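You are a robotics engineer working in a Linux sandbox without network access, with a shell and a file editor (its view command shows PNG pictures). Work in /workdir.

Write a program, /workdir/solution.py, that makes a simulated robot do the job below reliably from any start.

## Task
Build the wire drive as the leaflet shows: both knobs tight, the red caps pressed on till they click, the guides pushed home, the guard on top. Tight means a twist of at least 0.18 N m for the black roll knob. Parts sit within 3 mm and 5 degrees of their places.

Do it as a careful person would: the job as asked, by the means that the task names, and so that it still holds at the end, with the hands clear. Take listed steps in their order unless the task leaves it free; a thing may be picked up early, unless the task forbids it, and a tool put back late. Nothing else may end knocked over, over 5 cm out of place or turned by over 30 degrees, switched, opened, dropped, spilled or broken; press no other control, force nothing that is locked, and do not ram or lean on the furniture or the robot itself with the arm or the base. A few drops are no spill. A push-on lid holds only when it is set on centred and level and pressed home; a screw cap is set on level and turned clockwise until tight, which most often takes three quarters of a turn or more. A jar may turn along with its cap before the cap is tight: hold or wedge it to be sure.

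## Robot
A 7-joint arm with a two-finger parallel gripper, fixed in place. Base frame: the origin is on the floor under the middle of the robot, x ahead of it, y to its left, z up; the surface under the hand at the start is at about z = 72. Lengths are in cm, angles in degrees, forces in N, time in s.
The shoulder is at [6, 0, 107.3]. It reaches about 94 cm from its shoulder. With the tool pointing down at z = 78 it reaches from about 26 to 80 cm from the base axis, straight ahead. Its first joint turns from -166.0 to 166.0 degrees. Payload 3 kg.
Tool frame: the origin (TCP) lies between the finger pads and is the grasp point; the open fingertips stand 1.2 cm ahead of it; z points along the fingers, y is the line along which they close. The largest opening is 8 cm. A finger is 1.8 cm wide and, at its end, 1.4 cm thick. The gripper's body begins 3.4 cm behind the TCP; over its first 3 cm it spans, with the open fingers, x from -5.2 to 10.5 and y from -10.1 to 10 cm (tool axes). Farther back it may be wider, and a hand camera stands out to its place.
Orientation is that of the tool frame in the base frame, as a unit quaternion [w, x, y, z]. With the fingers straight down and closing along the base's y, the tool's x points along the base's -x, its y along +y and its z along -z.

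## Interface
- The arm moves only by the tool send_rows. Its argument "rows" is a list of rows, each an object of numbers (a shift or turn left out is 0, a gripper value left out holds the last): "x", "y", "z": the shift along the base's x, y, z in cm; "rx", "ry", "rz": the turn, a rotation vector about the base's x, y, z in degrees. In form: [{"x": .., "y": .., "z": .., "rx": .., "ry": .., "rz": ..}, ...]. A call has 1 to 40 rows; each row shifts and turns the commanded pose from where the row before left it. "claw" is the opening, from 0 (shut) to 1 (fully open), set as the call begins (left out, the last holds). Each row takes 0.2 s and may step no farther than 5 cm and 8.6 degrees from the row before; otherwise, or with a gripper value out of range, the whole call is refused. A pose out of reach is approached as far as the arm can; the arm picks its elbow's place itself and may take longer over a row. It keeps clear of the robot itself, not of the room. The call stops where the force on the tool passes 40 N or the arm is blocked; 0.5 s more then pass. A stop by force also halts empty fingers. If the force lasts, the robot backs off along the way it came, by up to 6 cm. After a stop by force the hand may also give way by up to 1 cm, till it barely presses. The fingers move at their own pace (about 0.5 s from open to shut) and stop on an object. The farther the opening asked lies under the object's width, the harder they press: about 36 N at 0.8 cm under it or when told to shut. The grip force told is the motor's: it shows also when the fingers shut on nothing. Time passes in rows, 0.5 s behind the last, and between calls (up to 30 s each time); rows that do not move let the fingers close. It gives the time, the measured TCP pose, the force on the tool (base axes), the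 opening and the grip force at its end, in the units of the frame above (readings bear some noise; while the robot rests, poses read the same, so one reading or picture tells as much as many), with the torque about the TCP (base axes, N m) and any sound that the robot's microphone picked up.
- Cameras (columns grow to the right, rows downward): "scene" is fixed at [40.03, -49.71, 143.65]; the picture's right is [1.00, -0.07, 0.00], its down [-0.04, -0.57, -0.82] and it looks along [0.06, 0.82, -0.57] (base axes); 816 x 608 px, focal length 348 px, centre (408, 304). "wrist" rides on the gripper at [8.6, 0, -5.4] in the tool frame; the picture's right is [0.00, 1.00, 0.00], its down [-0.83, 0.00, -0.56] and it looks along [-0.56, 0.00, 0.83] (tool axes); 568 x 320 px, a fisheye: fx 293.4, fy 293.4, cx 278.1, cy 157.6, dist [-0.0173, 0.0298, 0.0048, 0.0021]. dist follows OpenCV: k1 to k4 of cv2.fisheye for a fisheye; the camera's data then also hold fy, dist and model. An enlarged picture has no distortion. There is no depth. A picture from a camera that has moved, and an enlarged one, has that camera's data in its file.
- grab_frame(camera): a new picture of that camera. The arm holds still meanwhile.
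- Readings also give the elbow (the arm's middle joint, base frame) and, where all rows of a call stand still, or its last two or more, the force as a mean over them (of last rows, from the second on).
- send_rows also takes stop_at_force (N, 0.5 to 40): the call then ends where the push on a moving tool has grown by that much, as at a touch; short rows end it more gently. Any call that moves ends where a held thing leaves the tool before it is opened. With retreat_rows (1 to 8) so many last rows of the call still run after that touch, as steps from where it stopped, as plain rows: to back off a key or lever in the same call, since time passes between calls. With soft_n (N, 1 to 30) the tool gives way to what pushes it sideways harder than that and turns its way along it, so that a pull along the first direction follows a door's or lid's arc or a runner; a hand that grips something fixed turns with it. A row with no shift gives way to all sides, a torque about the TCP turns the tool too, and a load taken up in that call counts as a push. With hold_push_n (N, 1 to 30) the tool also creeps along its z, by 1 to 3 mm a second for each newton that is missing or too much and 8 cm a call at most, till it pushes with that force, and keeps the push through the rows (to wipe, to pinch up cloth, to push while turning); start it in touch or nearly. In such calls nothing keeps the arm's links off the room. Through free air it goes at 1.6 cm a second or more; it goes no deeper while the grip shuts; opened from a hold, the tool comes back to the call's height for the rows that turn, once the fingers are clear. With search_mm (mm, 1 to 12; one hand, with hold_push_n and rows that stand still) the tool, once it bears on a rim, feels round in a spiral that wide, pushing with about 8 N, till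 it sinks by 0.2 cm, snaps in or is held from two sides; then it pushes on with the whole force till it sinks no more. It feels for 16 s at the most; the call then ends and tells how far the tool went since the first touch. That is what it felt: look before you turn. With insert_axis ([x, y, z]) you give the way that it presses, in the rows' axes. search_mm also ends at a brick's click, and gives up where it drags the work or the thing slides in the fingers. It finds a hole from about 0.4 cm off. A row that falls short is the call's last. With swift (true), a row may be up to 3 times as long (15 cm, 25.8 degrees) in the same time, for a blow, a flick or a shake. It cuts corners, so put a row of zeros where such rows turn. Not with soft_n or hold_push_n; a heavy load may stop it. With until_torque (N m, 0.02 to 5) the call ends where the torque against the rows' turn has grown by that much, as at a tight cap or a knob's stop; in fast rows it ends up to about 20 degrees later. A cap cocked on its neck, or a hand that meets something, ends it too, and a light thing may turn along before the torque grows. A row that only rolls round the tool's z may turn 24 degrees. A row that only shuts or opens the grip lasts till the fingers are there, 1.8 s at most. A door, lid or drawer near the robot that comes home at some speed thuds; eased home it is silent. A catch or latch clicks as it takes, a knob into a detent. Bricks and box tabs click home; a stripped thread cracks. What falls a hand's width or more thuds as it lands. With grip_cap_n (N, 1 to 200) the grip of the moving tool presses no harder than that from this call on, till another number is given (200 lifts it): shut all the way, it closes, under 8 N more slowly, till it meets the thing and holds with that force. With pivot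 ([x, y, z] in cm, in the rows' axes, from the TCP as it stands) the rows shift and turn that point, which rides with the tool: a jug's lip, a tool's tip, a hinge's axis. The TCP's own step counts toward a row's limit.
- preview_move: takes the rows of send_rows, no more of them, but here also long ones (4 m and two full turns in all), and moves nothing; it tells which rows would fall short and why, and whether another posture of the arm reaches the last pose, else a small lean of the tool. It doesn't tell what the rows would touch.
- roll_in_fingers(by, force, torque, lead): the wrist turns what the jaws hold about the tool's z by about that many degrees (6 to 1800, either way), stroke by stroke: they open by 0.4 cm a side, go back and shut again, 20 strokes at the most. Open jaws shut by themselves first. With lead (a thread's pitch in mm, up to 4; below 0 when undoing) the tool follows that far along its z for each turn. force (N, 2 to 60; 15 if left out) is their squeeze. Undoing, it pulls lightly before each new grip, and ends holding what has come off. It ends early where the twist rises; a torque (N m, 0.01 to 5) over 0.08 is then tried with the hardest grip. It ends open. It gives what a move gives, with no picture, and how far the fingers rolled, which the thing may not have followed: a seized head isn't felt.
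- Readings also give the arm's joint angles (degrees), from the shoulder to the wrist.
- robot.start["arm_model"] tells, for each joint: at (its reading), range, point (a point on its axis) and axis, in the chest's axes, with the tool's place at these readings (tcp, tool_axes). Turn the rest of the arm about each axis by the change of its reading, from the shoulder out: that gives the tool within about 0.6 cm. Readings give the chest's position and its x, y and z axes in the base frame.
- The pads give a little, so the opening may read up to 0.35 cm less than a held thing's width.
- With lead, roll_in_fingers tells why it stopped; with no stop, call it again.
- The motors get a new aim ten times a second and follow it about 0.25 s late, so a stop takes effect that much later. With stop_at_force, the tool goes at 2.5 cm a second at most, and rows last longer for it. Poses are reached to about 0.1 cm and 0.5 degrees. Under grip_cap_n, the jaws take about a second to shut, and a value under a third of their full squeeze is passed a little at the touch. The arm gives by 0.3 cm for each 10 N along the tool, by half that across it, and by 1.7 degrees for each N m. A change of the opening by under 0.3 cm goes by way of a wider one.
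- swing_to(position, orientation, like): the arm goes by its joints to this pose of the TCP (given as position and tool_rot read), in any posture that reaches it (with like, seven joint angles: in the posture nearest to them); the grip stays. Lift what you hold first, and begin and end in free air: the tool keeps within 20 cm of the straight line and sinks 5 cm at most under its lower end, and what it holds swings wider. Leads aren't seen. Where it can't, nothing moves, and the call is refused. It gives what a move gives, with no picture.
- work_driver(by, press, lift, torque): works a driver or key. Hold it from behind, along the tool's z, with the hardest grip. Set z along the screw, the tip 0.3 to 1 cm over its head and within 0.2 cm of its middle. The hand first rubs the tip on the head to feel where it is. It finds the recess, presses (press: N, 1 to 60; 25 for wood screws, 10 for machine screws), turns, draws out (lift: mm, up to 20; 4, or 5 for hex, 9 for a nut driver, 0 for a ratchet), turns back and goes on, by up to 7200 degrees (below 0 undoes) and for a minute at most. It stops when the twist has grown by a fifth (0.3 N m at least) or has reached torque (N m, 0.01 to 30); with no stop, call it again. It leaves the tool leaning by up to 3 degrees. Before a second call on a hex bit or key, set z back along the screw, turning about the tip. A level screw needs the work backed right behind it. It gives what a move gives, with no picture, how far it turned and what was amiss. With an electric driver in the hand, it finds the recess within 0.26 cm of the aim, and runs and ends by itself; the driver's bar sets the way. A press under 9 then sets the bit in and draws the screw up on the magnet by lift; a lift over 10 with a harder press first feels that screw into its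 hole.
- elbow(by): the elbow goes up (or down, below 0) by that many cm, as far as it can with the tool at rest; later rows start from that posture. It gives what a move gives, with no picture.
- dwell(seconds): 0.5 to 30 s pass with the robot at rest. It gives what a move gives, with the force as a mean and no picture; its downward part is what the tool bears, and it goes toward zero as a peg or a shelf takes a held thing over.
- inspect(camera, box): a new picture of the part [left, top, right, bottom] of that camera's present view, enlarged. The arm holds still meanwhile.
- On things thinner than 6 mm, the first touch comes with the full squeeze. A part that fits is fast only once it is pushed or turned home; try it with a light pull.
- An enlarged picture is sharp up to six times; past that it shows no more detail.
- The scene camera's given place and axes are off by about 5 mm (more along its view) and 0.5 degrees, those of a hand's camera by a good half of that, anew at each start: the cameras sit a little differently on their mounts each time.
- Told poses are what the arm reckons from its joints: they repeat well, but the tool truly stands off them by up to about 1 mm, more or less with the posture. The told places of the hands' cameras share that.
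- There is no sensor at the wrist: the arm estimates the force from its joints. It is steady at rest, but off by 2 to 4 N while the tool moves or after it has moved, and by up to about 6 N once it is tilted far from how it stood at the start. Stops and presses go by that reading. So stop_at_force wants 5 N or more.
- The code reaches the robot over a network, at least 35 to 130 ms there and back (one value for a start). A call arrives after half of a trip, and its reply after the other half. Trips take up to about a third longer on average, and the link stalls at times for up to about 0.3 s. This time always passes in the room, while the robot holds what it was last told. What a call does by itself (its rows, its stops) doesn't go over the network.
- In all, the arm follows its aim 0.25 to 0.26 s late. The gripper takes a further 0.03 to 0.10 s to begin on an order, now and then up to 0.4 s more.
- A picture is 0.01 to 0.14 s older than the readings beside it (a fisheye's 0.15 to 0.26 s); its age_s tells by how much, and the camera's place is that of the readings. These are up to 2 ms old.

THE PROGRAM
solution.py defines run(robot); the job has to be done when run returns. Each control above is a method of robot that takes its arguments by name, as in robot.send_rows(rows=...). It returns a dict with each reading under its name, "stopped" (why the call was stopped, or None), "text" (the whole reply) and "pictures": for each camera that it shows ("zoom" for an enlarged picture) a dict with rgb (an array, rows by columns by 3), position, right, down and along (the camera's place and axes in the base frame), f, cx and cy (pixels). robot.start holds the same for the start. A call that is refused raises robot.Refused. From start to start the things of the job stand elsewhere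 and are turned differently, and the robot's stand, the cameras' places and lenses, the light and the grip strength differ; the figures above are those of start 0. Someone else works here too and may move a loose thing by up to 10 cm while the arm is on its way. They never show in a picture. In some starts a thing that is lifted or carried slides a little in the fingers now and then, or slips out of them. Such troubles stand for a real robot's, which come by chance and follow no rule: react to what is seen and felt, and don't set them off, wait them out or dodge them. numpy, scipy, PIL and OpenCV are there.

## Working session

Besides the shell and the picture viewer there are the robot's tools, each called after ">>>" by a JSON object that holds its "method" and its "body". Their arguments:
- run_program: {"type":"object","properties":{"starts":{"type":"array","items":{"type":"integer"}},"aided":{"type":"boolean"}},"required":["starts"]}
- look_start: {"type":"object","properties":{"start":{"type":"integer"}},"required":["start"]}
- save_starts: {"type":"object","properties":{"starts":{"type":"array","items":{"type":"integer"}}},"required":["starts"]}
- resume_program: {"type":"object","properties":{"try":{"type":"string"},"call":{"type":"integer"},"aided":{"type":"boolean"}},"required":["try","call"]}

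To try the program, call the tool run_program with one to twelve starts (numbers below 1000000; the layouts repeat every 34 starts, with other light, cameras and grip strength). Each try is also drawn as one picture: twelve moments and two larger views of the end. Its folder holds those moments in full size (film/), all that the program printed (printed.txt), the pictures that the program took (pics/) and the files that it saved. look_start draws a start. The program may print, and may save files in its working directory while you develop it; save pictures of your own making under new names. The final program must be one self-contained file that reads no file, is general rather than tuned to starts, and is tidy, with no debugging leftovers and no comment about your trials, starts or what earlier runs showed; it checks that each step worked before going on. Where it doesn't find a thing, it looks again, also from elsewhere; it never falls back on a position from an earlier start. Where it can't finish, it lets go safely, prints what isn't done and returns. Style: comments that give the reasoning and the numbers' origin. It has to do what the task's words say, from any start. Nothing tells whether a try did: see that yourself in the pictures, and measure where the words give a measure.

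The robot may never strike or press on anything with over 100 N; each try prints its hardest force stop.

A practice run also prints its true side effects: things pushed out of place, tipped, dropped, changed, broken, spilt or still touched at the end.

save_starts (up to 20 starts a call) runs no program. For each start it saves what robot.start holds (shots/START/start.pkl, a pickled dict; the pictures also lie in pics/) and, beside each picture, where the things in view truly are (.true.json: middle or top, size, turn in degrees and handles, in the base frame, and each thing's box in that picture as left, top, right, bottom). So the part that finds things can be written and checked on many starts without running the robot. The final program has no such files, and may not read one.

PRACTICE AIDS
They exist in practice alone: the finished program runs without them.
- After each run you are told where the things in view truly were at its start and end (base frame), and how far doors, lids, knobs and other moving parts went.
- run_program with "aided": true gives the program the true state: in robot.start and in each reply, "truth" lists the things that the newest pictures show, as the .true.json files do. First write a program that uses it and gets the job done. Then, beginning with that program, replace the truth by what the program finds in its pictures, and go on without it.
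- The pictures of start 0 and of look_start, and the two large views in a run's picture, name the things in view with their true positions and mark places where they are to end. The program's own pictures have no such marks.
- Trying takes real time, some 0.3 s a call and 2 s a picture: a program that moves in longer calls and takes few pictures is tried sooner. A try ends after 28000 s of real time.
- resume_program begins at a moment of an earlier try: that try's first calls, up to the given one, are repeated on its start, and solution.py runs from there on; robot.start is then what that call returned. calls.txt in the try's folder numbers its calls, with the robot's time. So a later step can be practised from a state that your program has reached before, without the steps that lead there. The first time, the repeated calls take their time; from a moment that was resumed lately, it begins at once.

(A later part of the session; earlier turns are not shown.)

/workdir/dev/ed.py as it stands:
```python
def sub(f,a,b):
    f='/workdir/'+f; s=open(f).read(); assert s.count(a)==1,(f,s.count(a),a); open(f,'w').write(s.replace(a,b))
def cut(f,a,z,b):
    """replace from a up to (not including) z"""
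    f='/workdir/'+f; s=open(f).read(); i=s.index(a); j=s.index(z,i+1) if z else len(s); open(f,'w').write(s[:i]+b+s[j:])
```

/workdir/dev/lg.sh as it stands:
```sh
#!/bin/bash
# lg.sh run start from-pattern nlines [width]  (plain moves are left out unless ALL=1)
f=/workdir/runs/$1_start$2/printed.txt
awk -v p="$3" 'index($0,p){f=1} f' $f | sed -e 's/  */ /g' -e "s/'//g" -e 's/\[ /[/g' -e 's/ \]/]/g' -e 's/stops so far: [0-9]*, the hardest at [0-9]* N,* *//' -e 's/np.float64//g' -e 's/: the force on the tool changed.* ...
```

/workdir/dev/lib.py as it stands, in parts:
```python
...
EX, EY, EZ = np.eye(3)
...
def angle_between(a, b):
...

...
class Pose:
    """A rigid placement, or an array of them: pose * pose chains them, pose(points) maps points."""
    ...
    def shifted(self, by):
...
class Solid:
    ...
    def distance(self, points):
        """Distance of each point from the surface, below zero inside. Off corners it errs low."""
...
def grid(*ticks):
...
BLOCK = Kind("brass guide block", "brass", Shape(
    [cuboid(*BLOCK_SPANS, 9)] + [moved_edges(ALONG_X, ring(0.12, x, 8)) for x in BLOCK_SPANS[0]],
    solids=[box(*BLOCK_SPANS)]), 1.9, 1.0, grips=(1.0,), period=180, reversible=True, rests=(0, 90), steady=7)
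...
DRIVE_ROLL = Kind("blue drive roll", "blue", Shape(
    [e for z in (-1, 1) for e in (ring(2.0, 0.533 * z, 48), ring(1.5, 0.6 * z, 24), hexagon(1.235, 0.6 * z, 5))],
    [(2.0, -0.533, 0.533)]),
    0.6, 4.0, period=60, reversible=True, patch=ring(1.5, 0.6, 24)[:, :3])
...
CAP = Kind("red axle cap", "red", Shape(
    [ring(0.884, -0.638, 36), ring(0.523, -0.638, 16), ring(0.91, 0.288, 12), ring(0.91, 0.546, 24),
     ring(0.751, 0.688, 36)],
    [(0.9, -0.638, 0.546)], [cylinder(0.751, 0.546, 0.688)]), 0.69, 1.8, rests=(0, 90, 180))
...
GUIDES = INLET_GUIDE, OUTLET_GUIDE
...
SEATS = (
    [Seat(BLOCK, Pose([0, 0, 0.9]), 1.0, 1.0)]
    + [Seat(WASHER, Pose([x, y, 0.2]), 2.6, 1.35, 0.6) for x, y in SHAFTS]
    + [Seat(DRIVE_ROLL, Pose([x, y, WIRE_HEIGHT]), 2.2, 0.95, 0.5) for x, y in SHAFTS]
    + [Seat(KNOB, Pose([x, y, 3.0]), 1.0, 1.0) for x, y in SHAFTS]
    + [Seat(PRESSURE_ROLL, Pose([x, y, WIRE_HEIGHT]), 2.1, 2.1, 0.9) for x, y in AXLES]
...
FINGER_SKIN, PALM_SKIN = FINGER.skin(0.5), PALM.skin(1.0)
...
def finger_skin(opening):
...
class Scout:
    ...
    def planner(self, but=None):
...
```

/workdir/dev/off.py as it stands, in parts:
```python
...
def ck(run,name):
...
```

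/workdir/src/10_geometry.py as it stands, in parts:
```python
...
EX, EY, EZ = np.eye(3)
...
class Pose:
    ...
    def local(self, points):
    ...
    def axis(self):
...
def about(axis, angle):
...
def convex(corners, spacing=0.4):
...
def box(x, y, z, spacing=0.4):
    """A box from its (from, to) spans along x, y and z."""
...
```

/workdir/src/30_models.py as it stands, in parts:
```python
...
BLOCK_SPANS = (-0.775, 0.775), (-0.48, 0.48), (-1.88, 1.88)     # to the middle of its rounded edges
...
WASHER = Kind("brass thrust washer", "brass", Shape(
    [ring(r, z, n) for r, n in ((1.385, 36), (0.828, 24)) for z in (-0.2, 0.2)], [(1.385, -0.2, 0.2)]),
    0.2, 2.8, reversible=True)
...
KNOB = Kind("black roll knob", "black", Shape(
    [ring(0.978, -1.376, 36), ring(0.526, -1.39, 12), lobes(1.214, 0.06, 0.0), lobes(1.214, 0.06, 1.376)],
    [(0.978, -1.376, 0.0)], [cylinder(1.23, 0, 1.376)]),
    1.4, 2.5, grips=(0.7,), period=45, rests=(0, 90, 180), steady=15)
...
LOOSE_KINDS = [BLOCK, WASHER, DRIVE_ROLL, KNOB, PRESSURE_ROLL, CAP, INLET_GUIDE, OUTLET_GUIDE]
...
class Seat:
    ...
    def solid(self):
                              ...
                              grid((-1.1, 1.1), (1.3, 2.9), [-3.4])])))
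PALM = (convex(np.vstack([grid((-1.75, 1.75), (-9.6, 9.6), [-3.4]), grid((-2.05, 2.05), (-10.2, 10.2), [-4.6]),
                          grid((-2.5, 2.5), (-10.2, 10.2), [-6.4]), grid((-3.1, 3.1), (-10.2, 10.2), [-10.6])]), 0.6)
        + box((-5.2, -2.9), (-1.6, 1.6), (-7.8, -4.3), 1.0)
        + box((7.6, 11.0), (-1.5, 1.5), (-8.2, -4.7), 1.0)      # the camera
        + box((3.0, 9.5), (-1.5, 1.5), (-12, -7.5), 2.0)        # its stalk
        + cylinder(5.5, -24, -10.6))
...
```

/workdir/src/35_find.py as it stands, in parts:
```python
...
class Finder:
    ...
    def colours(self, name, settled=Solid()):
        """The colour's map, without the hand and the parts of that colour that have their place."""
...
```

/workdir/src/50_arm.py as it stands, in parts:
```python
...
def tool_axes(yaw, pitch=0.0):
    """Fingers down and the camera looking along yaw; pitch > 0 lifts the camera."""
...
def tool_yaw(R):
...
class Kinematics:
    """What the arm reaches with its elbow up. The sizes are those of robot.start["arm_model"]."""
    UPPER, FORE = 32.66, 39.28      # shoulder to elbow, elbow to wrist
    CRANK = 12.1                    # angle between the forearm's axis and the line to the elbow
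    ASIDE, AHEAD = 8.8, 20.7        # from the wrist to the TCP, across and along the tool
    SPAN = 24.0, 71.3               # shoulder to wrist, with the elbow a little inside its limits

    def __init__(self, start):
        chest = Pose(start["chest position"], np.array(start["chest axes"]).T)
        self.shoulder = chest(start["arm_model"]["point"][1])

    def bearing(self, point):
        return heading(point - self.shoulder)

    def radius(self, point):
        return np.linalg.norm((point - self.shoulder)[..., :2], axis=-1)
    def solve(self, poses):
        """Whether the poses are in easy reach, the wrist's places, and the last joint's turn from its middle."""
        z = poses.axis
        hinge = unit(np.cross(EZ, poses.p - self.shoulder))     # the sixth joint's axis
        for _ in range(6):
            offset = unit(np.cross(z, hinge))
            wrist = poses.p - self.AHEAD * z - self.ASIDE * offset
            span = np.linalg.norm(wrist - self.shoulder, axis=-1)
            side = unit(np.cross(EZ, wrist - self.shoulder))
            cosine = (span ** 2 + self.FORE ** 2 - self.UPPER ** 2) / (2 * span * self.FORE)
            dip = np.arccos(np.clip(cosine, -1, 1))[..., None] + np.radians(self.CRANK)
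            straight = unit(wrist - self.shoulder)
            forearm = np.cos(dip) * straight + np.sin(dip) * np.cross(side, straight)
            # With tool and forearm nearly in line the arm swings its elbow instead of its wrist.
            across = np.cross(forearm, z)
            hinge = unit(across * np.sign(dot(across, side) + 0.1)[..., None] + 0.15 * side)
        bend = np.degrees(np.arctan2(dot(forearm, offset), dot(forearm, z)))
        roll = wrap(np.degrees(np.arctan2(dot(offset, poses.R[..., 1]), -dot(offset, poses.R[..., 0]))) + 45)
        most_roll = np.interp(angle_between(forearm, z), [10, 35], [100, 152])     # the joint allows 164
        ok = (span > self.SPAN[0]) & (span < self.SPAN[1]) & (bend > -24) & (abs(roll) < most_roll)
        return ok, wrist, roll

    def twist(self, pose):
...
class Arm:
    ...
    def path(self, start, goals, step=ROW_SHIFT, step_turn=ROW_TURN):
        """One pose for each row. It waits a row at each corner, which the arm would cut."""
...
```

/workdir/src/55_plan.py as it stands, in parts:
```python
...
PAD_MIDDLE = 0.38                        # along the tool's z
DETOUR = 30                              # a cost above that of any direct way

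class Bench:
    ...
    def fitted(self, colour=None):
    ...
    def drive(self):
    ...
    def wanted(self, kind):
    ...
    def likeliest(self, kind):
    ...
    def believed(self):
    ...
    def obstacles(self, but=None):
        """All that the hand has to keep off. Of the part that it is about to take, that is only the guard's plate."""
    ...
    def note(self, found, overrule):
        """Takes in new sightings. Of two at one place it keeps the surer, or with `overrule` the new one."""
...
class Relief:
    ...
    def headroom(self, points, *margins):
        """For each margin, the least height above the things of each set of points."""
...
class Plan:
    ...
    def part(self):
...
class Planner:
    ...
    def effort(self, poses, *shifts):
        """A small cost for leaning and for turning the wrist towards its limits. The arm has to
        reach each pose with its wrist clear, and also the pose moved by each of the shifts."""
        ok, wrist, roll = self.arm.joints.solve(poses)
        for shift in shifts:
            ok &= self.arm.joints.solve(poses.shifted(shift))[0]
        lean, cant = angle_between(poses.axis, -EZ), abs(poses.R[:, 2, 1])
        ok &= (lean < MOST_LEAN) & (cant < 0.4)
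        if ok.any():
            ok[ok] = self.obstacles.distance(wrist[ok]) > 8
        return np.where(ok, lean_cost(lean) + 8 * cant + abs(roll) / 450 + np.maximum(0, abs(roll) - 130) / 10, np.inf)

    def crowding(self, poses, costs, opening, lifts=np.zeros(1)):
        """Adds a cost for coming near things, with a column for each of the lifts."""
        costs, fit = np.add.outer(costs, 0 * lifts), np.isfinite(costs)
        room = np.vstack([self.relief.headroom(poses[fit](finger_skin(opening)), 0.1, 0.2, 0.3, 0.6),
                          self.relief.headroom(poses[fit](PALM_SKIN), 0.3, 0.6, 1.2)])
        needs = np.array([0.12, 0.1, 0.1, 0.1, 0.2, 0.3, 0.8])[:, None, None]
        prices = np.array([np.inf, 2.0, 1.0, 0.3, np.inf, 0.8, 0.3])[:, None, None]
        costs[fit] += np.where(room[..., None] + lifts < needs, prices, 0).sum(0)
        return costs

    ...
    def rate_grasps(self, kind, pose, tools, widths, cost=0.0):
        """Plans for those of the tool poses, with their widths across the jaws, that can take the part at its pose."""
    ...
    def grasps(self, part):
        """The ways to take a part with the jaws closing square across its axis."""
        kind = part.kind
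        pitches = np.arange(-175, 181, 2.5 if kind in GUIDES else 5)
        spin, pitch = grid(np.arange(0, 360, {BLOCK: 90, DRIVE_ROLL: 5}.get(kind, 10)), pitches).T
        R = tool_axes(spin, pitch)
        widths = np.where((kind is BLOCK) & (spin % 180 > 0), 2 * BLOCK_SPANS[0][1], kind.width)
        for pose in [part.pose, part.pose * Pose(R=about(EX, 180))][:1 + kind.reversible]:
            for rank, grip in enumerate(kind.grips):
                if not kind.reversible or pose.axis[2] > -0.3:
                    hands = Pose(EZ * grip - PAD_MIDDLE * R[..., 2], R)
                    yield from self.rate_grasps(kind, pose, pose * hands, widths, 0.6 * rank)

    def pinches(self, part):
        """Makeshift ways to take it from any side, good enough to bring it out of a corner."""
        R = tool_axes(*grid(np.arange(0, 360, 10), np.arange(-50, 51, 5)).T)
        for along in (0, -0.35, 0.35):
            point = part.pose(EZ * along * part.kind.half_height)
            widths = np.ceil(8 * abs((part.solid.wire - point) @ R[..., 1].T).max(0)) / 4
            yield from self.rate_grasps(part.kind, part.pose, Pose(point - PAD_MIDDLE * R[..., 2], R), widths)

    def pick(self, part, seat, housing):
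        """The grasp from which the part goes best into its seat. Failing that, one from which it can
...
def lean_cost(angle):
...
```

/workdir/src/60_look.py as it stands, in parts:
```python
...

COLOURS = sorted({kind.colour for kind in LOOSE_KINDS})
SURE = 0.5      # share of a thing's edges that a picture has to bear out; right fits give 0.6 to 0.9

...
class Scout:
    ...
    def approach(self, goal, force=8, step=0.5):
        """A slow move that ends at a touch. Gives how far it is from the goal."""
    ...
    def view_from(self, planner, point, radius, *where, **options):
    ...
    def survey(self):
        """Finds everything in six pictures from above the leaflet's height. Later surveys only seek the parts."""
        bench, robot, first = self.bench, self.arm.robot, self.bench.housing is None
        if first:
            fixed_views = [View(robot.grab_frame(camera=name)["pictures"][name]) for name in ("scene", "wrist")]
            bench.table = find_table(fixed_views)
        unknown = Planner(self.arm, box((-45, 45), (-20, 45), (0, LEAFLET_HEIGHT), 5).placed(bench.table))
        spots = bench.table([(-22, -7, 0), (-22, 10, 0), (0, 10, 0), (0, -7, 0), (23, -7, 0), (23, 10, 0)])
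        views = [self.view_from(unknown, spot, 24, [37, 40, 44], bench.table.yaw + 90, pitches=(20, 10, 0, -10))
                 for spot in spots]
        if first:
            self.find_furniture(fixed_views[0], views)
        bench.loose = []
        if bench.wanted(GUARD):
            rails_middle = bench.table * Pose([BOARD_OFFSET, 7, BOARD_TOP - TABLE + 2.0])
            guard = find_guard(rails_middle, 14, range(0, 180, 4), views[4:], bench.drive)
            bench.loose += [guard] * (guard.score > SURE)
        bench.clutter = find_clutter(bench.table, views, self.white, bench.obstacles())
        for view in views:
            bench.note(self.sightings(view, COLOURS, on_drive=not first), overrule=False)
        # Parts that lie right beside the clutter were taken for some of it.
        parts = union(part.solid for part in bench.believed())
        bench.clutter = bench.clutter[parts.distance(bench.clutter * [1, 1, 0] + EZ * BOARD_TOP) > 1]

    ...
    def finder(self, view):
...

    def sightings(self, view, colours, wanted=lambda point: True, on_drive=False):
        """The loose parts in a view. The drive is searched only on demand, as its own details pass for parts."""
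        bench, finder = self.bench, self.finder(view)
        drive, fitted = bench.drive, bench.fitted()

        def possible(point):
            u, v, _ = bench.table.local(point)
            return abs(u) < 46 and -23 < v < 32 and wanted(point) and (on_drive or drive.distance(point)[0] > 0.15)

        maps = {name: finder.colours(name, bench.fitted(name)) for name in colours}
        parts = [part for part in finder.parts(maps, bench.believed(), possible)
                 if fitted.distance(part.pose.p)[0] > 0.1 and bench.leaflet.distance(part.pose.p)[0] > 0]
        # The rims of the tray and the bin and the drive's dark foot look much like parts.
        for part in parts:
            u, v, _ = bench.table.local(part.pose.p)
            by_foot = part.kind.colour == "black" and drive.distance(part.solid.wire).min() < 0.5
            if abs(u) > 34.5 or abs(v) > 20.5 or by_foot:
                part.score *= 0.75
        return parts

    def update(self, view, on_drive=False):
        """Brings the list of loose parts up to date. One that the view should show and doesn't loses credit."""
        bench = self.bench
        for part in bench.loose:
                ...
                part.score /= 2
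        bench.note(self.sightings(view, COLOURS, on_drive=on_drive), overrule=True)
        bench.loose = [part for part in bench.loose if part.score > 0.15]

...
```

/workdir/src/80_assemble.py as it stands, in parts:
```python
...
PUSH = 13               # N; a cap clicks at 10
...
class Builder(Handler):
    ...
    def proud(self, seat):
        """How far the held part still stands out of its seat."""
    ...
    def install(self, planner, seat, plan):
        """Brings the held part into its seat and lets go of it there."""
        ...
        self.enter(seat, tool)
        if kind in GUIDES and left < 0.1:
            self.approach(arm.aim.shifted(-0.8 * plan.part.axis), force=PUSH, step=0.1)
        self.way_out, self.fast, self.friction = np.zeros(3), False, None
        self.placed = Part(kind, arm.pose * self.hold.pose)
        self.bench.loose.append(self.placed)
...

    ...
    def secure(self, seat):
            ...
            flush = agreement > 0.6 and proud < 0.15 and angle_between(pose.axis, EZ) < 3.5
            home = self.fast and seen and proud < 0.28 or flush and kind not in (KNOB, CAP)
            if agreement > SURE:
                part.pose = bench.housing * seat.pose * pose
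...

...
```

```bash
cd /workdir; export OMP_NUM_THREADS=1 OPENBLAS_NUM_THREADS=1; cat > /tmp/e.py <<'EOF'
from ed import *
f='src/50_arm.py'
sub(f,'''"""Whether the poses are in easy reach, the wrist's places, and the last joint's turn from its middle."""''','''"""Whether the poses are in easy reach, points along the wrist's hinge, and the last joint's turn from its middle."""''')
sub(f,"        return ok, wrist, roll\n","        return ok, np.array([wrist + hinge * left for left in (0, 4, 8)]), roll     # the forearm passes on the left\n")
sub(f,"""    SPAN = 24.0, 71.3               # shoulder to wrist, with the elbow a little inside its limits
""","""    SPAN = 24.0, 71.3               # shoulder to wrist, with the elbow a little inside its limits
    WRIST = 5.2                     # its radius about the hinge
""")
f='src/55_plan.py'
cut(f,"        if ok.any():\n            ok[ok] = self.obstacles","    def crowding","""        room = np.zeros(len(ok))
        if ok.any():
            room[ok] = np.min([self.obstacles.distance(points[ok]) for points in wrist], 0) - Kinematics.WRIST
        costs = lean_cost(lean) + 8 * cant + abs(roll) / 450 + np.maximum(0, abs(roll) - 130) / 10
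        return np.where(room > 0.8, costs + np.maximum(0, 2.8 - room), np.inf)

""")
sub(f,"""        pitches = np.arange(-175, 181, 2.5 if kind in GUIDES else 5)
        spin, pitch = grid(np.arange(0, 360, {BLOCK: 90, DRIVE_ROLL: 5}.get(kind, 10)), pitches).T
""","""        far = self.arm.joints.radius(part.pose.p) > FAR
        pitches = np.arange(-175, 181, 2.5 if far or kind in GUIDES else 5)
        spin, pitch = grid(np.arange(0, 360, {BLOCK: 90, DRIVE_ROLL: 5}.get(kind, 5 if far else 10)), pitches).T
""")
sub(f,"DETOUR = 30 ","FAR = 77                                 # from the shoulder; out there the hand must lean, and few poses fit\nDETOUR = 30 ")
EOF
PYTHONPATH=/workdir/dev python3 /tmp/e.py; dev/build.sh; cat > /tmp/a.py <<'EOF'
import sys; sys.path.insert(0,'/workdir/dev')
from off import *
for run in ('023_start116','023_start122'):
    b=ck(run,'10_*'); part=b.bench.likeliest(CAP)[0]
    pl=b.planner(part)
    t=time.time(); g=sorted(pl.grasps(part)); print(len(g),time.time()-t,[(round(x.cost,1),round(angle_between(x.tool.axis,-EZ),1),round(tool_yaw(x.tool.R)),x.hold.pose.p.round(2).tolist()) for x in g[:12]])
    p=pl.pick(part,SEATS[10],b.bench.housing); print(p.cost,time.time()-t)
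    for pitch in np.arange(-30,31,2.5):
        s=''
        for yaw in range(0,360,5):
            R=tool_axes(yaw,pitch); t=Pose((part.pose.p-PAD_MIDDLE*R[:,2])[None],R[None]); t=t.shifted(0.6*EZ)
            ok=b.arm.joints.solve(t)[0][0]
            e=np.isfinite(pl.effort(t,EZ*5,EZ*10))[0]
            f=pl.relief.headroom(t(finger_skin(2.7)),0.1)[0,0]>0.12
            p=pl.relief.headroom(t(PALM_SKIN),0.3)[0,0]>0.2
            s+= ('.' if f and p else ' ') if not ok else 'e' if not e else 'f' if not f else 'p' if not p else '#'
        if abs(pitch)>9: print(f'{pitch:5.1f} {s}')
EOF
python3 /tmp/a.py; dev/lg.sh 023 116 '[808.3]' 2 400; cat dev/xs.py; grep -n "808\|811" runs/023_start116/calls.txt | head -5 | cut -c1-600
```

```text
23 0.07467532157897949 [(np.float64(2.5), np.float64(15.0), 80, [0.16, -0.0, 0.96]), (np.float64(2.9), np.float64(15.0), 75, [0.16, -0.0, 0.96]), (np.float64(3.0), np.float64(15.0), 80, [0.19, -0.0, 1.1]), (np.float64(3.1), np.float64(17.5), -270, [0.18, -0.0, 0.95]), (np.float64(3.3), np.float64(17.5), 85, [0.18, -0.0, 0.95]), (np.float64(3.5), np.float64(15.0), 75, [0.19, -0.0, 1.1]), (np.float64(3.5), np.float64(17.5), 80, [0.18, -0.0, 0.95]), (np.float64(3.6), np.float64(17.5), -270, [0.23, -0.0, 1.1]), (np.float64(3.8), np.float64(17.5), -265, [0.18, -0.0, 0.95]), (np.float64(3.8), np.float64(17.5), 85, [0.23, -0.0, 1.1]), (np.float64(3.9), np.float64(17.5), 75, [0.18, -0.0, 0.95]), (np.float64(4.0), np.float64(17.5), 80, [0.23, -0.0, 1.1])]
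3.2623807877823916 0.16878175735473633
-30.0  eeeeeeeeeeeeeeeeeeeffff                                                
-27.5  eeeeeeeeeeeeeeeeeeefff                                                 
-25.0   eeeeeeeeeeeeeeeeeffff                                                 
-22.5   eeeeeeeeeeeeeeeepppp                             .....                
-20.0    feeeeeeeeeeppppppp                              .....                
-17.5      eeeefffff######                               .....                
-15.0        fffffff####..                              ......                
-12.5               ......                              ......                
-10.0               .........                           ......                
 10.0               .........                           .........             
 12.5               .........                           .........             
 15.0               .........                    fffffff#........             
 17.5                .......                   eeeefffff#........             
 20.0                .......                 feeeeeeeee .........             
 22.5                .......                eeeeeeeeee  .........             
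 25.0                                       eeeeeeeee                         
 27.5                                      eeeeeeeee                          
 30.0                                      eeeeeeeee            ff            
0 0.05212855339050293 []
126.29053184688796 0.13435912132263184
-30.0    eeeeeeeeeeeeeeeeeff                                                  
-27.5     eeeeeeeeeeeeeeeff                                                   
-25.0     eeeeeeeeeeeeeffff                                                   
-22.5       eeeeeeeeeeppp                                 ......              
-20.0        eeeeeeepppp                                  ......              
-17.5            .......      .....                      .......              
-15.0            .......      .....                      .......              
-12.5             .....       .....                      .......              
-10.0             .......     .....                     ........              
 10.0               ..............                    ...........     .       
 12.5                .............                    ........... .....       
 15.0                .............                   ..................       
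 17.5                .............                   ..................       
 20.0                 ...........                eeeeeee#..............       
 22.5                 ...........               eeeeeee................       
 25.0                                         eeeeeeee                        
 27.5                                         eeeeeee                         
 30.0                                        eeeeeeee                         
def _run(robot):
    b=Builder(robot); b.arm.calibrate(); b.survey()
    pickle.dump(robot.start['pictures']['scene'],open('scene.pkl','wb'))
566:566 808.3 s send_rows
567:567 808.4 s inspect
568:568 811.2 s send_rows
```

```bash
cd /workdir; cat src/35_find.py src/40_survey.py
```

```text
# ---------------------------------------------------------------------------
# Finding parts
# ---------------------------------------------------------------------------

@dataclass(eq=False)
class Part:
    kind: Kind
    pose: Pose
    score: float = 1.0

    @property
    def solid(self):
        return self.kind.shape.solid.placed(self.pose)


def matched(old, new, kind):
    """The new pose of a part, with its end and spin as near the old ones as its symmetry allows."""
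    axis = new.axis * (np.sign(new.axis @ old.axis) if kind.reversible else 1)
    pose = Pose(new.p, shortest_turn(old.axis, axis) @ old.R)
    return spun(pose, wrap(heading(new.R[:, 0] @ pose.R), kind.period)) if kind.period >= 60 else pose


def disc(radius):
    return cv2.getStructuringElement(cv2.MORPH_ELLIPSE, (2 * max(1, int(radius)) + 1,) * 2)


def tones(view, white):
    """Brightness, redness and yellowness, all relative to the table's colour. Measured:
    wood 0.6, 0.2, 0.3; brass 0.6, 0.2, 0.8; blue 0.5, -0.5, -0.6; red 0.5, 1.0, 0.1; black 0.3, 0, 0."""
    colour = (cv2.GaussianBlur(view.rgb, (0, 0), 0.8).astype(np.float32) + 2) / np.float32(white)
    red, green, blue = np.moveaxis(colour, -1, 0)
    return colour.mean(-1), np.log(red / green), np.log(green / blue)


def ramp(values, zero, one):
    return np.clip((values - zero) / (one - zero), 0, 1)


def colour_map(view, colour, white):
    """How well each pixel has the colour, from 0 to 1. The limits are wide, as the parts mirror their surroundings."""
    bright, red, yellow = tones(view, white)
    if colour == "brass":       # the amber guard is redder
        return ramp(yellow, 0.3, 0.65) * ramp(red - 0.2 * yellow, 0.32, 0.22) * ramp(bright, 0.12, 0.25)
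    if colour == "blue":
        return ramp(yellow, -0.2, -0.5) * ramp(red, -0.1, -0.35)
    if colour == "red":
        return ramp(red, 0.35, 0.75) * ramp(yellow, 0.6, 0.35)
    if colour == "table":
        return ramp(bright, 0.5, 0.65) * ramp(abs(red), 0.2, 0.12) * ramp(abs(yellow), 0.25, 0.15)
    # White and black parts are small grey things brighter or darker than their surroundings.
    grey = ramp(abs(red), 0.22, 0.12) * ramp(abs(yellow), 0.3, 0.15)
    width, operation = (2.2, cv2.MORPH_OPEN) if colour == "white" else (5.0, cv2.MORPH_CLOSE)
    side = int(width * view.scale(view.on_plane(view.centre, BOARD_TOP)))
    ratio = bright / cv2.morphologyEx(bright, operation, np.ones((side, side), np.uint8))
    if colour == "white":
        return grey * ramp(ratio, 1.0, 1.2) * ramp(bright, 0.6, 0.85)
    return grey * ramp(ratio, 0.95, 0.3) * ramp(bright, 0.07, 0.13)        # the housing's foot is blacker still


def seeds(colours, scale):
    """Pixels in the middle of part-sized patches of a colour map, the strongest and widest first."""
    found = []
    for least in (0.65, 0.42):
        mask = cv2.morphologyEx((colours > least).astype(np.uint8), cv2.MORPH_OPEN, disc(0.1 * scale))
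        for contour in cv2.findContours(mask, cv2.RETR_CCOMP, cv2.CHAIN_APPROX_SIMPLE)[0]:
            if cv2.contourArea(contour) < 4 * scale ** 2:       # fills the bores
                cv2.fillPoly(mask, [contour], 1)
        depth = cv2.distanceTransform(np.pad(mask, 1), cv2.DIST_L2, 5)[1:-1, 1:-1]
        while depth.max() > 0.3 * scale:
            _, width, _, pixel = cv2.minMaxLoc(depth)
            if width < 2.8 * scale and all(np.hypot(*(pixel - other)) > 0.7 * scale for other in found):
                found.append(np.array(pixel, float))
            cv2.circle(depth, pixel, int(1.5 * width + 0.8 * scale), 0, -1)
    return found


def silhouette(view, solid):
    mask = np.zeros(view.size[::-1], np.uint8)
    for _, wire in solid.pieces:
        cv2.fillConvexPoly(mask, cv2.convexHull(np.clip(view.pixels(wire), -9999, 9999).round().astype(np.int32)), 1)
    return mask


def lies(kind):
    """The ways in which a part may lie, as (tilt from upright, rotation)."""
    def all_round(tilt, step, spin=0, period=360):
        return [(tilt, turn(EZ * yaw) @ turn(EY * tilt) @ turn(EZ * spin)) for yaw in range(0, period, step)]

    if kind is BLOCK:
        return all_round(0, 15, 0, 180) + all_round(90, 12, 0, 180) + all_round(90, 12, 90, 180)
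    if kind in GUIDES:
        return all_round(90, 10)
    flat = all_round(0, 20 if kind is DRIVE_ROLL else 360, 0, 60)
    if kind.reversible:
        return flat + all_round(14, 45) + all_round(28, 30)
    return flat + all_round(180, 360) + all_round(85, 15) + all_round(22, 45) + all_round(158, 45)


def flattened(kind, pose):
    """The pose in which the part lies flat on an end or on its side, if there is one within 9 degrees."""
    for axis in (EZ, -EZ, unit(pose.axis * [1, 1, 0])):
        R = shortest_turn(pose.axis, axis) @ pose.R
        if kind is BLOCK and abs(axis[2]) < 0.5:
            face = R[:, np.argmax(abs(R[2]))]
            R = shortest_turn(face, EZ * np.sign(face[2])) @ R
        if np.linalg.norm(turn_vector(R @ pose.R.T)) < 9:
            return Pose(pose.p, R)
    return None


class Finder:
    """Finds loose parts in one view, given the fixed things that they can rest on, and others that only hide them."""

    def __init__(self, view, white, furniture, screens):
        self.view, self.white, self.furniture, self.screens = view, white, furniture, furniture + screens

    def colours(self, name, settled=Solid()):
        """The colour's map, without the hand and the parts of that colour that have their place."""
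        taken = cv2.dilate(silhouette(self.view, self.view.hand + settled), disc(6))
        return np.float32(colour_map(self.view, name, self.white) * (1 - taken))

    def ground(self, pixel):
        """The point of the furniture that the pixel shows."""
        ray = np.linspace(self.view.on_plane(pixel, PLATE_TOP + 0.3), self.view.on_plane(pixel, TABLE), 40)
        return ray[np.argmax(self.furniture.distance(ray) < 0.1)]

    def set_on(self, kind, pose, height):
        """Slides the pose along its ray till the part's lowest point is at that height."""
        lowest = (kind.shape.solid.wire @ pose.R[2]).min()
        return Pose(self.view.on_plane(self.view.pixels(pose.p), height - lowest), pose.R)

    def guesses(self, kind, seed, ground, colours):
        """For each way of lying, the best place near the seed and its rating."""
        ticks = np.arange(-1.5, 1.51, 0.12)
        shifts = grid(ticks, ticks, [0])
        shifts = shifts[np.linalg.norm(shifts, axis=1) < 1.55]
        spots = 0.7 * kind.outline[::len(kind.outline) // 16]
        for _, R in lies(kind):
            pose = self.set_on(kind, Pose(self.view.on_plane(seed, ground), R), ground)
            coloured = sample(colours, self.view.pixels(pose(spots) + shifts[:, None])).mean(1)
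            likely = coloured > 0.7 * coloured.max()
            if likely.any():
                rating = rate_shifts(kind.shape, pose, self.view, shifts[likely], 0.06) * (1 + coloured[likely])
                yield rating.max(), kind, pose.shifted(shifts[likely][rating.argmax()])

    def settle(self, kind, guess):
        """Fitted poses with their merits: a free one, and those in which it leans or lies on a known level.
        The level gives the distance far better than the part's size does. Odd poses are the rarer ones."""
        view, screens = self.view, self.screens.near(np.linspace(guess.p + EZ * 2, self.view.eye, 30), 3)
        spins = np.arange(0, kind.period, 15) if 0 < kind.period < 180 else [0]
        free, agreement = max((fit(kind.shape, spun(guess, spin), [view], [0.4, 0.4, 0.5, 10, 10, 10],
                                   [0.2, 0.15, 0.1, 0.06, 0.04], screens) for spin in spins), key=lambda f: f[1])
        yield free, 0.8 * agreement
        flat, leaning = flattened(kind, free), []
        if flat is None:
            flat = flattened(kind, Pose(guess.p, shortest_turn(free.axis, guess.axis) @ free.R))
            leaning = [(free, 3, 0.9)]
        for pose, play, merit in leaning + [(flat, 0.3, 1.0)] * (flat is not None):
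            for height in (TABLE, BOARD_TOP, BOARD_TOP + 0.8, PLATE_TOP):
                rest = self.set_on(kind, pose, height)
                if abs(rest.p[2] - pose.p[2]) < 1.5 and self.rests(kind, rest):
                    rest, agreement = fit(kind.shape, rest, [view], [0.2, 0.2, 0.03, play, play, 5],
                                          [0.15, 0.1, 0.06, 0.04], screens)
                    yield rest, merit * agreement

    def rests(self, kind, pose):
        """Whether it touches the furniture there, neither afloat nor sunk in."""
        wire = kind.shape.solid.wire
        return abs(self.furniture.distance(pose(np.vstack([wire, wire * [1, 1, 0]]))).min()) < 0.45

    def judge(self, kind, pose, agreement, colours):
        """Scores a pose by its edges and by the colour being inside it rather than around it."""
        shape = kind.shape.solid if kind.patch is None else Solid([(None, kind.patch)])
        inner = silhouette(self.view, Solid((None, pose(wire)) for _, wire in shape.pieces))
        around = cv2.dilate(inner, disc(0.35 * self.view.scale(pose.p))) > inner
        points = pose(0.7 * kind.outline)
        shown = self.view.shows(points + EZ * 0.6, self.screens)
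        if shown.mean() < 0.75 or not around.any():
            return 0.0
        contrast = ramp(np.median(colours[inner > 0]) - colours[around].mean(), 0, 0.3 if kind.colour == "black" else 0.7)
        return agreement * np.sqrt(contrast * shown.mean()) * (1.0 if self.rests(kind, pose) else 0.8)

    def which_end(self, cap):
        """A cap looks much the same from both ends, but for its dark bore. Seen from the side, it may be either way."""
        toward = cap.axis @ unit(self.view.eye - cap.p)
        rings = [cap(ring(r, 0.65 * np.sign(toward), 12)[:, :3]) for r in (0.2, 0.65)]
        middle, rim = sample(self.view.smooth, self.view.pixels(np.array(rings))).mean((1, 2))
        return cap if abs(toward) < 0.2 or (middle < 0.9 * rim) == (toward < 0) else cap * Pose(R=turn(EX * 180))

    def fitted(self, kind, guess, colours):
        for pose, merit in self.settle(kind, self.which_end(guess) if kind is CAP else guess):
            if kind is not CAP or self.which_end(pose) is pose:
                yield Part(kind, pose, self.judge(kind, pose, merit, colours))

    def identify(self, seed, ground, kinds, colours):
        """The ways in which the best guesses at a seed fit."""
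        guesses = sorted((g for kind in kinds for g in self.guesses(kind, seed, ground, colours)), key=lambda g: -g[0])
        tried = []
        for rating, kind, pose in guesses:
            if rating < 0.8 * guesses[0][0] or len(tried) == 6:
                break
            if not any(kind is other and angle_between(pose.axis, axis) < 18 for other, axis in tried):
                tried.append((kind, pose.axis))
                yield from self.fitted(kind, pose, colours)

    def track(self, part, colours):
        """The ways in which a known part fits near the place where it was."""
        ticks = np.arange(-0.8, 0.81, 0.08)
        shifts = grid(ticks, ticks, [0])
        rating = rate_shifts(part.kind.shape, part.pose, self.view, shifts, 0.06, self.screens)
        return self.fitted(part.kind, part.pose.shifted(shifts[rating.argmax()]), colours) if rating.any() else []

    def parts(self, maps, known, wanted):
        """The parts in the named colour maps whose places are `wanted`, the surest first."""
        scale = self.view.scale(self.view.on_plane(self.view.centre, BOARD_TOP))
        parts = []
        for name, colours in maps.items():
            for part in known:
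                if part.kind.colour == name and wanted(part.pose.p) and self.view.shows(part.pose.p[None])[0]:
                    parts += self.track(part, colours)
            for seed in seeds(colours, scale):
                point = self.ground(seed)
                explained = any(part.score > 0.65 and silhouette(self.view, part.solid)[int(seed[1]), int(seed[0])]
                                for part in parts)
                hidden = self.screens.hides(self.view.on_plane(seed[None], point[2] + 2.5), self.view.eye, -0.3)[0]
                if wanted(point) and not explained and not hidden:
                    parts += self.identify(seed, point[2], [kind for kind in LOOSE_KINDS if kind.colour == name], colours)
        kept = []
        for part in sorted(parts, key=lambda part: -part.score):
            if part.score > 0.35 and all(other.solid.distance(part.pose.p)[0] > 0.8 for other in kept):
                kept.append(part)
        return kept


# ---------------------------------------------------------------------------
# Finding the large things
# ---------------------------------------------------------------------------

BOARD_OFFSET = 22.0     # from the table's frame to either board


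def table_colour(views):
    """The table fills most of a picture's pale, bright part."""
    pixels = np.vstack([view.rgb[::4, ::4].reshape(-1, 3) for view in views]).astype(float)
    pale = pixels.min(1) > 0.65 * pixels.max(1)
    return np.median(pixels[pale & (pixels.mean(1) >= np.median(pixels[pale].mean(1)))], 0)


def wood_map(view, white):
    """Takes in the amber guard, but not the yellow tray or the red cloth."""
    bright, red, yellow = tones(view, white)
    return ramp(yellow, 0.08, 0.2) * ramp(yellow, 1.1, 0.85) * ramp(red, 0.03, 0.12) * ramp(red - yellow, 0.2, 0.05) * ramp(bright, 0.2, 0.3)


def find_table(views):
    """A frame between the two boards, x from the roll board to the guard board. It is sought
    in a plan of 1 cm cells, as the place with wood at both boards and none around them."""
    ticks, wood = np.arange(-110, 111), 0
    cells = grid(ticks, ticks, [BOARD_TOP])
    for view in views:
        pixels = view.pixels(cells).reshape(len(ticks), -1, 2)
        wood = np.maximum(wood, sample(np.float32(wood_map(view, table_colour([view]))), pixels) * view.inside(pixels))
    options = []
    for yaw in range(0, 360, 3):
        u, v, _ = abs(level([0, 0, 0], yaw).local(grid(np.arange(-38, 39), np.arange(-38, 39), [0]))).T.reshape(3, 77, 77)
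        outside = np.maximum(abs(u - BOARD_OFFSET) - 8.5, v - 13.5)
        rating = cv2.filter2D(wood, -1, np.select([outside < 0, outside < 4], [1.0, -1.0]))
        rating = np.where(abs(wrap(heading(cells) - yaw - 90)) < 60, rating.ravel(), -1)      # y points away
        options.append((rating.max(), yaw, cells[rating.argmax()]))
    _, yaw, middle = max(options, key=lambda option: option[0])
    return level([*middle[:2], TABLE], yaw)


def find_shape(shape, around, reach, yaws, views, screens=Solid(), step=0.4, play=0.2):
    """Finds a level thing by its edges, within reach of a pose and turned from it by about one
    of the yaws. `play` is the doubt about its height, with which that about its tilt grows."""
    ticks = np.arange(-reach, reach + 0.01, step)
    shifts, guesses = grid(ticks, ticks, [0]), []
    for yaw in yaws:
        pose = spun(around, yaw)
        rating = sum(rate_shifts(shape, pose, view, shifts, 0.4 * step, screens) for view in views)
        guesses.append((rating.max(), pose.shifted(shifts[rating.argmax()])))
    spread, reaches = [1, 1, play, 25 * play ** 2, 25 * play ** 2, 5], [1.5 * step, step, 0.3, 0.2, 0.12, 0.1]
    guesses.sort(key=lambda guess: -guess[0])
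    return max((fit(shape, pose, views, spread, reaches, screens) for _, pose in guesses[:5]), key=lambda found: found[1])


def find_guard(around, reach, yaws, views, screens):
    """The guard may lie on its rails, on a board or on the table."""
    best = around, 0.0
    for height in (around.p[2], BOARD_TOP + 1.2, TABLE + 1.2):
        if best[1] < 0.6:
            found = find_shape(GUARD.shape, level([*around.p[:2], height], around.yaw), reach, yaws, views, screens, play=0.45)
            best = max(best, found, key=lambda found: found[1])
    return Part(GUARD, *best)


def find_leaflet(table, views):
    """Its eleven drawings are darker than the paper between them; its ruled lines then give the exact place."""
    drawings = np.vstack([grid((-15, -5, 5, 15), (14, 23), [0]), grid((-15, -2.5, 12.5), [5.2], [0])])
    paper = np.vstack([grid((-20, -10, 0, 10, 20), (12, 16, 21, 25), [0]), grid((-20, -10, 5, 20), (3, 7), [0])])
    shifts, guesses = grid(np.arange(-25, 25), np.arange(8, 40, 0.7), [0]) @ table.R.T, []
    shades = [cv2.GaussianBlur(np.log(view.smooth.mean(2)), (0, 0), 1.0 * view.scale(table(EY * 25))) for view in views]
    masks = [np.float32(np.pad(1 - silhouette(view, view.hand)[1:-1, 1:-1], 1)) for view in views]
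    for yaw in range(-30, 31, 3):
        sheet, rating = spun(table, yaw) * SHEET, 0
        for view, shade, mask in zip(views, shades, masks):
            means, counts = [], []
            for spots in (paper, drawings):
                pixels = view.shifted_pixels(sheet(spots), shifts)
                seen = sample(mask, pixels)
                means.append((sample(shade, pixels) * seen).sum(1) / (seen.sum(1) + 1e-6))
                counts.append(seen.mean(1))
            rating = rating + np.minimum(means[0] - means[1], 0.3) * np.minimum(*counts)
        guesses.append((rating.max(), spun(table, yaw).shifted(shifts[rating.argmax()])))
    return find_shape(LEAFLET, max(guesses, key=lambda guess: guess[0])[1], 3, range(-6, 7), views[1:], step=0.2)


def find_clutter(table, views, white, known):
    """Columns (x, y, top) on a 1 cm grid over the large things beside the boards: the shirts and the
    tray at one end, the taller bin at the other. A place is free if any picture shows table or wood behind it."""
    u, v = np.arange(-56, 57), np.arange(-24, 36)
    points = table(grid(u, v, [1.0]))
    taken = known.distance(points) > 0.6
    for view in views:
        bare = np.float32(np.maximum(wood_map(view, white), colour_map(view, "table", white)))
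        taken &= ~view.shows(points, known) | (sample(bare, view.pixels(points[None]))[0] < 0.5)
    taken = taken.reshape(len(u), -1) & (abs(u) > BOARD_OFFSET + 6)[:, None]
    large = cv2.dilate(cv2.morphologyEx(np.uint8(taken), cv2.MORPH_OPEN, disc(3)), disc(1))
    points[:, 2] = TABLE + np.where(grid(u, v)[:, 0] < 0, 4.2, 8.5)
    return points[(large.ravel() > 0) & (known.distance(points * [1, 1, 0] + EZ * BOARD_TOP) > 0.6)]
```

```bash
cd /workdir; export OMP_NUM_THREADS=1 OPENBLAS_NUM_THREADS=1; cat > /tmp/e.py <<'EOF'
from ed import *
f='src/35_find.py'
sub(f,'''    def parts(self, maps, known, wanted):
        """The parts in the named colour maps whose places are `wanted`, the surest first."""''','''    def parts(self, kinds, maps, known, wanted):
        """The parts of those kinds, from their colours' maps, whose places are `wanted`; the surest first."""''')
sub(f,"[kind for kind in LOOSE_KINDS if kind.colour == name], colours)","[kind for kind in kinds if kind.colour == name], colours)")
f='src/60_look.py'
sub(f,"COLOURS = sorted({kind.colour for kind in LOOSE_KINDS})\n","")
sub(f,"bench.note(self.sightings(view, COLOURS, on_drive=not first), overrule=False)","bench.note(self.sightings(view, on_drive=not first), overrule=False)")
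sub(f,"bench.note(self.sightings(view, COLOURS, on_drive=on_drive), overrule=True)","bench.note(self.sightings(view, on_drive), overrule=True)")
sub(f,"def sightings(self, view, colours, wanted=lambda point: True, on_drive=False):","def sightings(self, view, on_drive):")
sub(f,"-23 < v < 32 and wanted(point) and (","-23 < v < 32 and (")
sub(f,"""        maps = {name: finder.colours(name, bench.fitted(name)) for name in colours}
        parts = [part for part in finder.parts(maps, bench.believed(), possible)""","""        kinds = list(filter(bench.wanted, LOOSE_KINDS))
        maps = {name: finder.colours(name, bench.fitted(name)) for name in sorted({kind.colour for kind in kinds})}
        parts = [part for part in finder.parts(kinds, maps, bench.believed(), possible)""")
cut(f,"        # The rims of the tray and the bin and","        return parts","""        # The rims of the tray and the bin, and the drive's dark foot and bright edges, look much like parts.
        for part in parts:
            u, v, _ = bench.table.local(part.pose.p)
            by_drive = part.kind.colour in ("black", "white") and drive.distance(part.solid.wire).min() < 0.5
            if abs(u) > 34.5 or abs(v) > 20.5 or by_drive:
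                part.score *= 0.75
""")
sub(f,'''"""Finds everything in six pictures from above the leaflet's height. Later surveys only seek the parts."""''','''"""Finds everything in six pictures, keeping above the leaflet till that is found. Later surveys seek the parts."""''')
sub(f,"""        spots = bench.table([(-22, -7""","""        planner = unknown if first else self.planner()
        spots = bench.table([(-22, -7""")
sub(f,"self.view_from(unknown, spot","self.view_from(planner, spot")
f='src/30_models.py'
sub(f,"""        + box((7.6, 11.0), (-1.5, 1.5), (-8.2, -4.7), 1.0)      # the camera
""","""        + convex(np.vstack([grid([x], (-1.5, 1.5), [z]) for x, z in CAMERA_OUTLINE]), 1.0)
""")
sub(f,"PALM = (convex(","CAMERA_OUTLINE = (7.6, -5.3), (9.7, -4.85), (10.6, -5.2), (11.1, -6.9), (10.6, -8.2), (7.6, -8.2)      # x, z\nPALM = (convex(")
f='src/55_plan.py'
cut(f,"        far = self.arm.joints.radius(part.pose.p) > FAR","    def pinches","""        far = self.arm.joints.radius(part.pose.p) > FAR
        spins = np.arange(0, 360, {BLOCK: 90, DRIVE_ROLL: 5}.get(kind, 5 if far else 10))
        pitches = np.arange(-175, 181, 2.5 if far or kind in GUIDES else 5)
        spin, pitch, off_centre = grid(spins, pitches, (0, -0.3, 0.3) if far else [0]).T
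        R = tool_axes(spin, pitch)
        pads = PAD_MIDDLE * R[..., 2] + off_centre[:, None] * R[..., 0]
        widths = np.where((kind is BLOCK) & (spin % 180 > 0), 2 * BLOCK_SPANS[0][1], kind.width)
        for pose in [part.pose, part.pose * Pose(R=about(EX, 180))][:1 + kind.reversible]:
            for rank, grip in enumerate(kind.grips):
                if not kind.reversible or pose.axis[2] > -0.3:
                    costs = 0.6 * rank + 6 * abs(off_centre)
                    yield from self.rate_grasps(kind, pose, pose * Pose(EZ * grip - pads, R), widths, costs)

""")
f='src/80_assemble.py'
sub(f,"""        if kind in GUIDES and left < 0.1:
            self.approach(arm.aim.shifted(-0.8 * plan.part.axis), force=PUSH, step=0.1)
        self.way_out, self.fast, self.friction = np.zeros(3), False, None
""","""        self.fast, self.friction = False, None
        if kind in GUIDES and left < 0.1:
            self.approach(arm.aim.shifted(-0.8 * plan.part.axis), force=PUSH, step=0.1)
            self.fast = bool(arm.reply["stopped"]) and self.proud(seat) < 0.2
        self.way_out = np.zeros(3)
""")
sub(f,"""            home = self.fast and seen and proud < 0.28 or flush and kind not in (KNOB, CAP)
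""","""            # Touch will do where the picture is unclear, as white on white is; but a washer is too thin to be felt.
            home = self.fast and (proud < 0.28 if seen else kind is not WASHER) or flush and kind not in (KNOB, CAP)
""")
EOF
PYTHONPATH=/workdir/dev python3 /tmp/e.py; dev/build.sh; cat > /tmp/a.py <<'EOF'
import sys; sys.path.insert(0,'/workdir/dev')
from off import *
for run in ('023_start116','023_start122'):
    b=ck(run,'10_*'); part=b.bench.likeliest(CAP)[0]
    pl=b.planner(part)
    t=time.time(); g=sorted(pl.grasps(part)); print(len(g),time.time()-t,[(round(float(x.cost),1),round(float(angle_between(x.tool.axis,-EZ)),1),round(tool_yaw(x.tool.R)),x.hold.pose.p.round(2).tolist()) for x in g[:12]])
    p=pl.pick(part,SEATS[10],b.bench.housing); print(p.cost,time.time()-t)
EOF
python3 /tmp/a.py; grep -n "def convex" -A14 src/10_geometry.py; grep -h "entered" runs/023*/printed.txt | sed 's/.*entered//' | sort | awk -F'|' '{a[$1]=a[$1] " |" $2} END{for(k in a) print k, a[k]}'; grep -h "twist\|screwed" runs/023*/printed.txt | awk '{printf "%s ", ($3=="screwed"||$2=="screwed")? "S\n" : ($2=="twist"?$3:$4)}'
```

```text
97 0.24408459663391113 [(2.5, 15.0, 80, [0.16, -0.0, 0.96]), (2.8, 17.5, -270, [0.18, -0.0, 0.95]), (2.9, 15.0, 75, [0.16, -0.0, 0.96]), (3.0, 17.5, 85, [0.18, -0.0, 0.95]), (3.0, 15.0, 80, [0.19, -0.0, 1.1]), (3.2, 17.5, 80, [0.18, -0.0, 0.95]), (3.3, 17.5, -270, [0.23, -0.0, 1.1]), (3.5, 15.0, 75, [0.19, -0.0, 1.1]), (3.5, 17.5, 85, [0.23, -0.0, 1.1]), (3.6, 17.5, 75, [0.18, -0.0, 0.95]), (3.7, 17.5, 80, [0.23, -0.0, 1.1]), (3.7, 20.0, -270, [0.21, -0.0, 0.94])]
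3.2623807877823916 0.49213671684265137
4 0.191605806350708 [(3.8, 20.0, 80, [0.21, 0.0, 0.94]), (4.3, 20.0, 80, [0.26, 0.0, 1.08]), (5.7, 17.5, 70, [-0.07, 0.0, 1.1]), (7.8, 17.5, -110, [0.07, -0.0, 1.1])]
4.732285333640657 0.4322628974914551
164:def convex(corners, spacing=0.4):
165-    hull = ConvexHull(corners)
166-    wire = [hull.points[hull.vertices]]
167-    for face, neighbours in enumerate(hull.neighbors):
168-        for k, other in enumerate(neighbours):
169-            if face < other and angle_between(hull.equations[face, :3], hull.equations[other, :3]) > 25:
170-                a, b = hull.points[np.delete(hull.simplices[face], k)]
171-                wire.append(np.linspace(a, b, int(np.linalg.norm(b - a) / spacing) + 2)[1:-1])
172-    return Solid([(np.unique(hull.equations.round(5), axis=0), np.vstack(wire))])
173-
174-
175-def grid(*ticks):
176-    return np.stack(np.meshgrid(*ticks, indexing="ij"), -1).reshape(-1, len(ticks))
177-
178-
 brass thrust washer   | -0.031 0.015 | 0.002 -0.014 | 0.011 0.016 | 0.023 -0.014 | 0.027 -0.03 | 0.033 -0.016 | 0.034 -0.014 | 0.047 0.018 | 0.059 -0.004 | 0.059 0.037 | 0.065 0.036 | 0.066 0.015
 blue drive roll   | -0.002 -0.007 | -0.002 0.019 | -0.009 0.015 | -0.013 -0.009 | -0.013 -0.031 | -0.014 0.013 | -0.036 0.031 | -0.057 0.053 | -0.072 0.001 | 0.016 0.033 | 0.029 0.021 | 0.078 0.0
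 red axle cap   | -0.006 0.034 | -0.012 -0.002 | -0.015 0.011 | -0.039 -0.018 | 0.009 -0.01 | 0.02 0.0 | 0.021 0.013 | 0.023 -0.031 | 0.035 -0.013 | 0.037 0.0
 brass outlet guide   | -0.026 -0.019 | 0.053 -0.052 | 0.079 0.046
 amber guard   | -0.119 -0.013 | 0.001 0.071 | 0.031 0.002
 black pressure roll   | -0.011 0.016 | -0.012 -0.004 | -0.031 -0.001 | 0.005 -0.001 | 0.013 0.021 | 0.014 -0.007 | 0.015 0.047 | 0.032 -0.009 | 0.04 -0.008 | 0.041 -0.015 | 0.055 -0.005 | 0.069 -0.02
 brass guide block   | -0.018 0.021 | 0.005 -0.032 | 0.006 0.005 | 0.028 -0.002 | 0.029 0.045 | 0.08 0.046
 black roll knob   | -0.001 0.036 | -0.002 0.039 | -0.006 0.036 | -0.025 0.003 | -0.028 0.034 | -0.033 -0.022 | -0.033 0.027 | -0.037 0.054 | -0.05 -0.015 | -0.05 0.047 | -0.066 0.033 | 0.012 -0.023
 white inlet guide   | -0.007 0.015 | 0.017 -0.022 | 0.026 -0.015 | 0.04 -0.005
-0.046 0.139 0.22 S
 -0.017 0.19 0.244 S
 -0.048 0.262 0.281 S
 0.023 0.237 0.281 S
 0.032 0.312 0.321 S
 0.016 0.372 0.362 S
 0.086 0.285 0.311 S
 0.042 0.252 0.322 S
 -0.068 0.201 0.206 S
 -0.07 0.047 0.164 S
 -0.015 0.153 0.136 S
 -0.053 0.109 0.102 S
 
```

```bash
cd /workdir; for s in 103 105 112 116 122 125; do echo $s; grep -h "twist\|grip [0-9]" runs/023_start$s/printed.txt | sed 's/  */ /g' | grep -B1 -A0 twist | grep -v '^--' | cut -c1-80 | tr '\n' ';'; echo; done; ls runs/023_start125 | grep -v "^m[0-9]\|^ck_"
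```

```text
103
[ 202.1] grip 40.0;[ 238.1] twist -0.046 grip 25.2 [46.84 42.47 82.66];[ 314.9] twist 0.139 grip 21.1 [46.69 42.5 82.6 ];[ 334.4] twist 0.22 grip 22.0 [46.69 42.43 82.78];[ 371.8] grip 39.7;[ 408.1] twist -0.017 grip 26.5 [51.83 46.85 82.67];[ 485.6] twist 0.19 grip 23.9 [51.75 46.91 82.67];[ 504.5] twist 0.244 grip 24.0 [51.75 46.88 82.67];
105
[ 219.9] grip 29.8;[ 255.6] twist -0.048 grip 30.1 [14.56 54.01 82.78];[ 330.4] twist 0.262 grip 30.0 [14.63 53.96 82.69];[ 348.2] twist 0.281 grip 29.9 [14.57 53.97 82.74];[ 409.1] grip 30.1;[ 447.4] twist 0.023 grip 30.0 [20.71 51.13 82.69];[ 523.5] twist 0.237 grip 29.9 [20.68 51.03 82.73];[ 541.5] twist 0.281 grip 29.8 [20.72 50.99 82.77];
112
[ 192.1] grip 26.8;[ 227.2] twist 0.032 grip 27.1 [10.08 55. 82.7 ];[ 302.4] twist 0.312 grip 26.9 [10.07 54.98 82.66];[ 320.0] twist 0.321 grip 26.9 [10.07 54.98 82.75];[ 416.2] grip 27.0;[ 451.1] twist 0.016 grip 27.3 [16.59 53.41 82.75];[ 525.6] twist 0.372 grip 27.3 [16.54 53.24 82.66];[ 544.0] twist 0.362 grip 26.4 [16.7 53.11 82.73];
116
[ 269.8] grip 33.8;[ 306.4] twist 0.086 grip 25.1 [27.38 54.05 82.65];[ 382.7] twist 0.285 grip 27.4 [27.35 54.05 82.65];[ 401.0] twist 0.311 grip 27.2 [27.48 53.96 82.75];[ 417.9] grip 33.8;[ 455.9] twist 0.042 grip 26.6 [34.17 54.15 82.67];[ 533.4] twist 0.252 grip 25.3 [34.12 54.04 82.7 ];[ 552.6] twist 0.322 grip 26.7 [34.12 53.95 82.72];
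122
[ 271.5] grip 37.0;[ 307.2] twist -0.068 grip 25.7 [27.37 56.77 82.77];[ 383.3] twist 0.201 grip 26.4 [27.42 56.71 82.73];[ 401.4] twist 0.206 grip 25.9 [27.45 56.68 82.72];[ 418.7] grip 37.3;[ 454.7] twist -0.07 grip 25.1 [33.83 58.23 82.81];[ 531.4] twist 0.047 grip 24.0 [33.81 58.24 82.73];[ 549.2] twist 0.164 grip 25.0 [33.81 58.08 82.75];
125
[ 264.4] grip 34.4;[ 299.9] twist -0.015 grip 26.1 [22.52 60.3 82.8 ];[ 378.6] twist 0.153 grip 26.2 [22.53 60.28 82.67];[ 396.9] twist 0.136 grip 25.6 [22.48 60.29 82.69];[ 414.0] grip 33.8;[ 450.8] twist -0.053 grip 26.3 [29.24 60.35 82.73];[ 527.9] twist 0.109 grip 26.9 [29.18 60.36 82.65];[ 546.6] twist 0.102 grip 26.1 [29.2 60.3 82.69];
calls.txt
film
film.png
pics
printed.txt
solution.py
views.pkl
```

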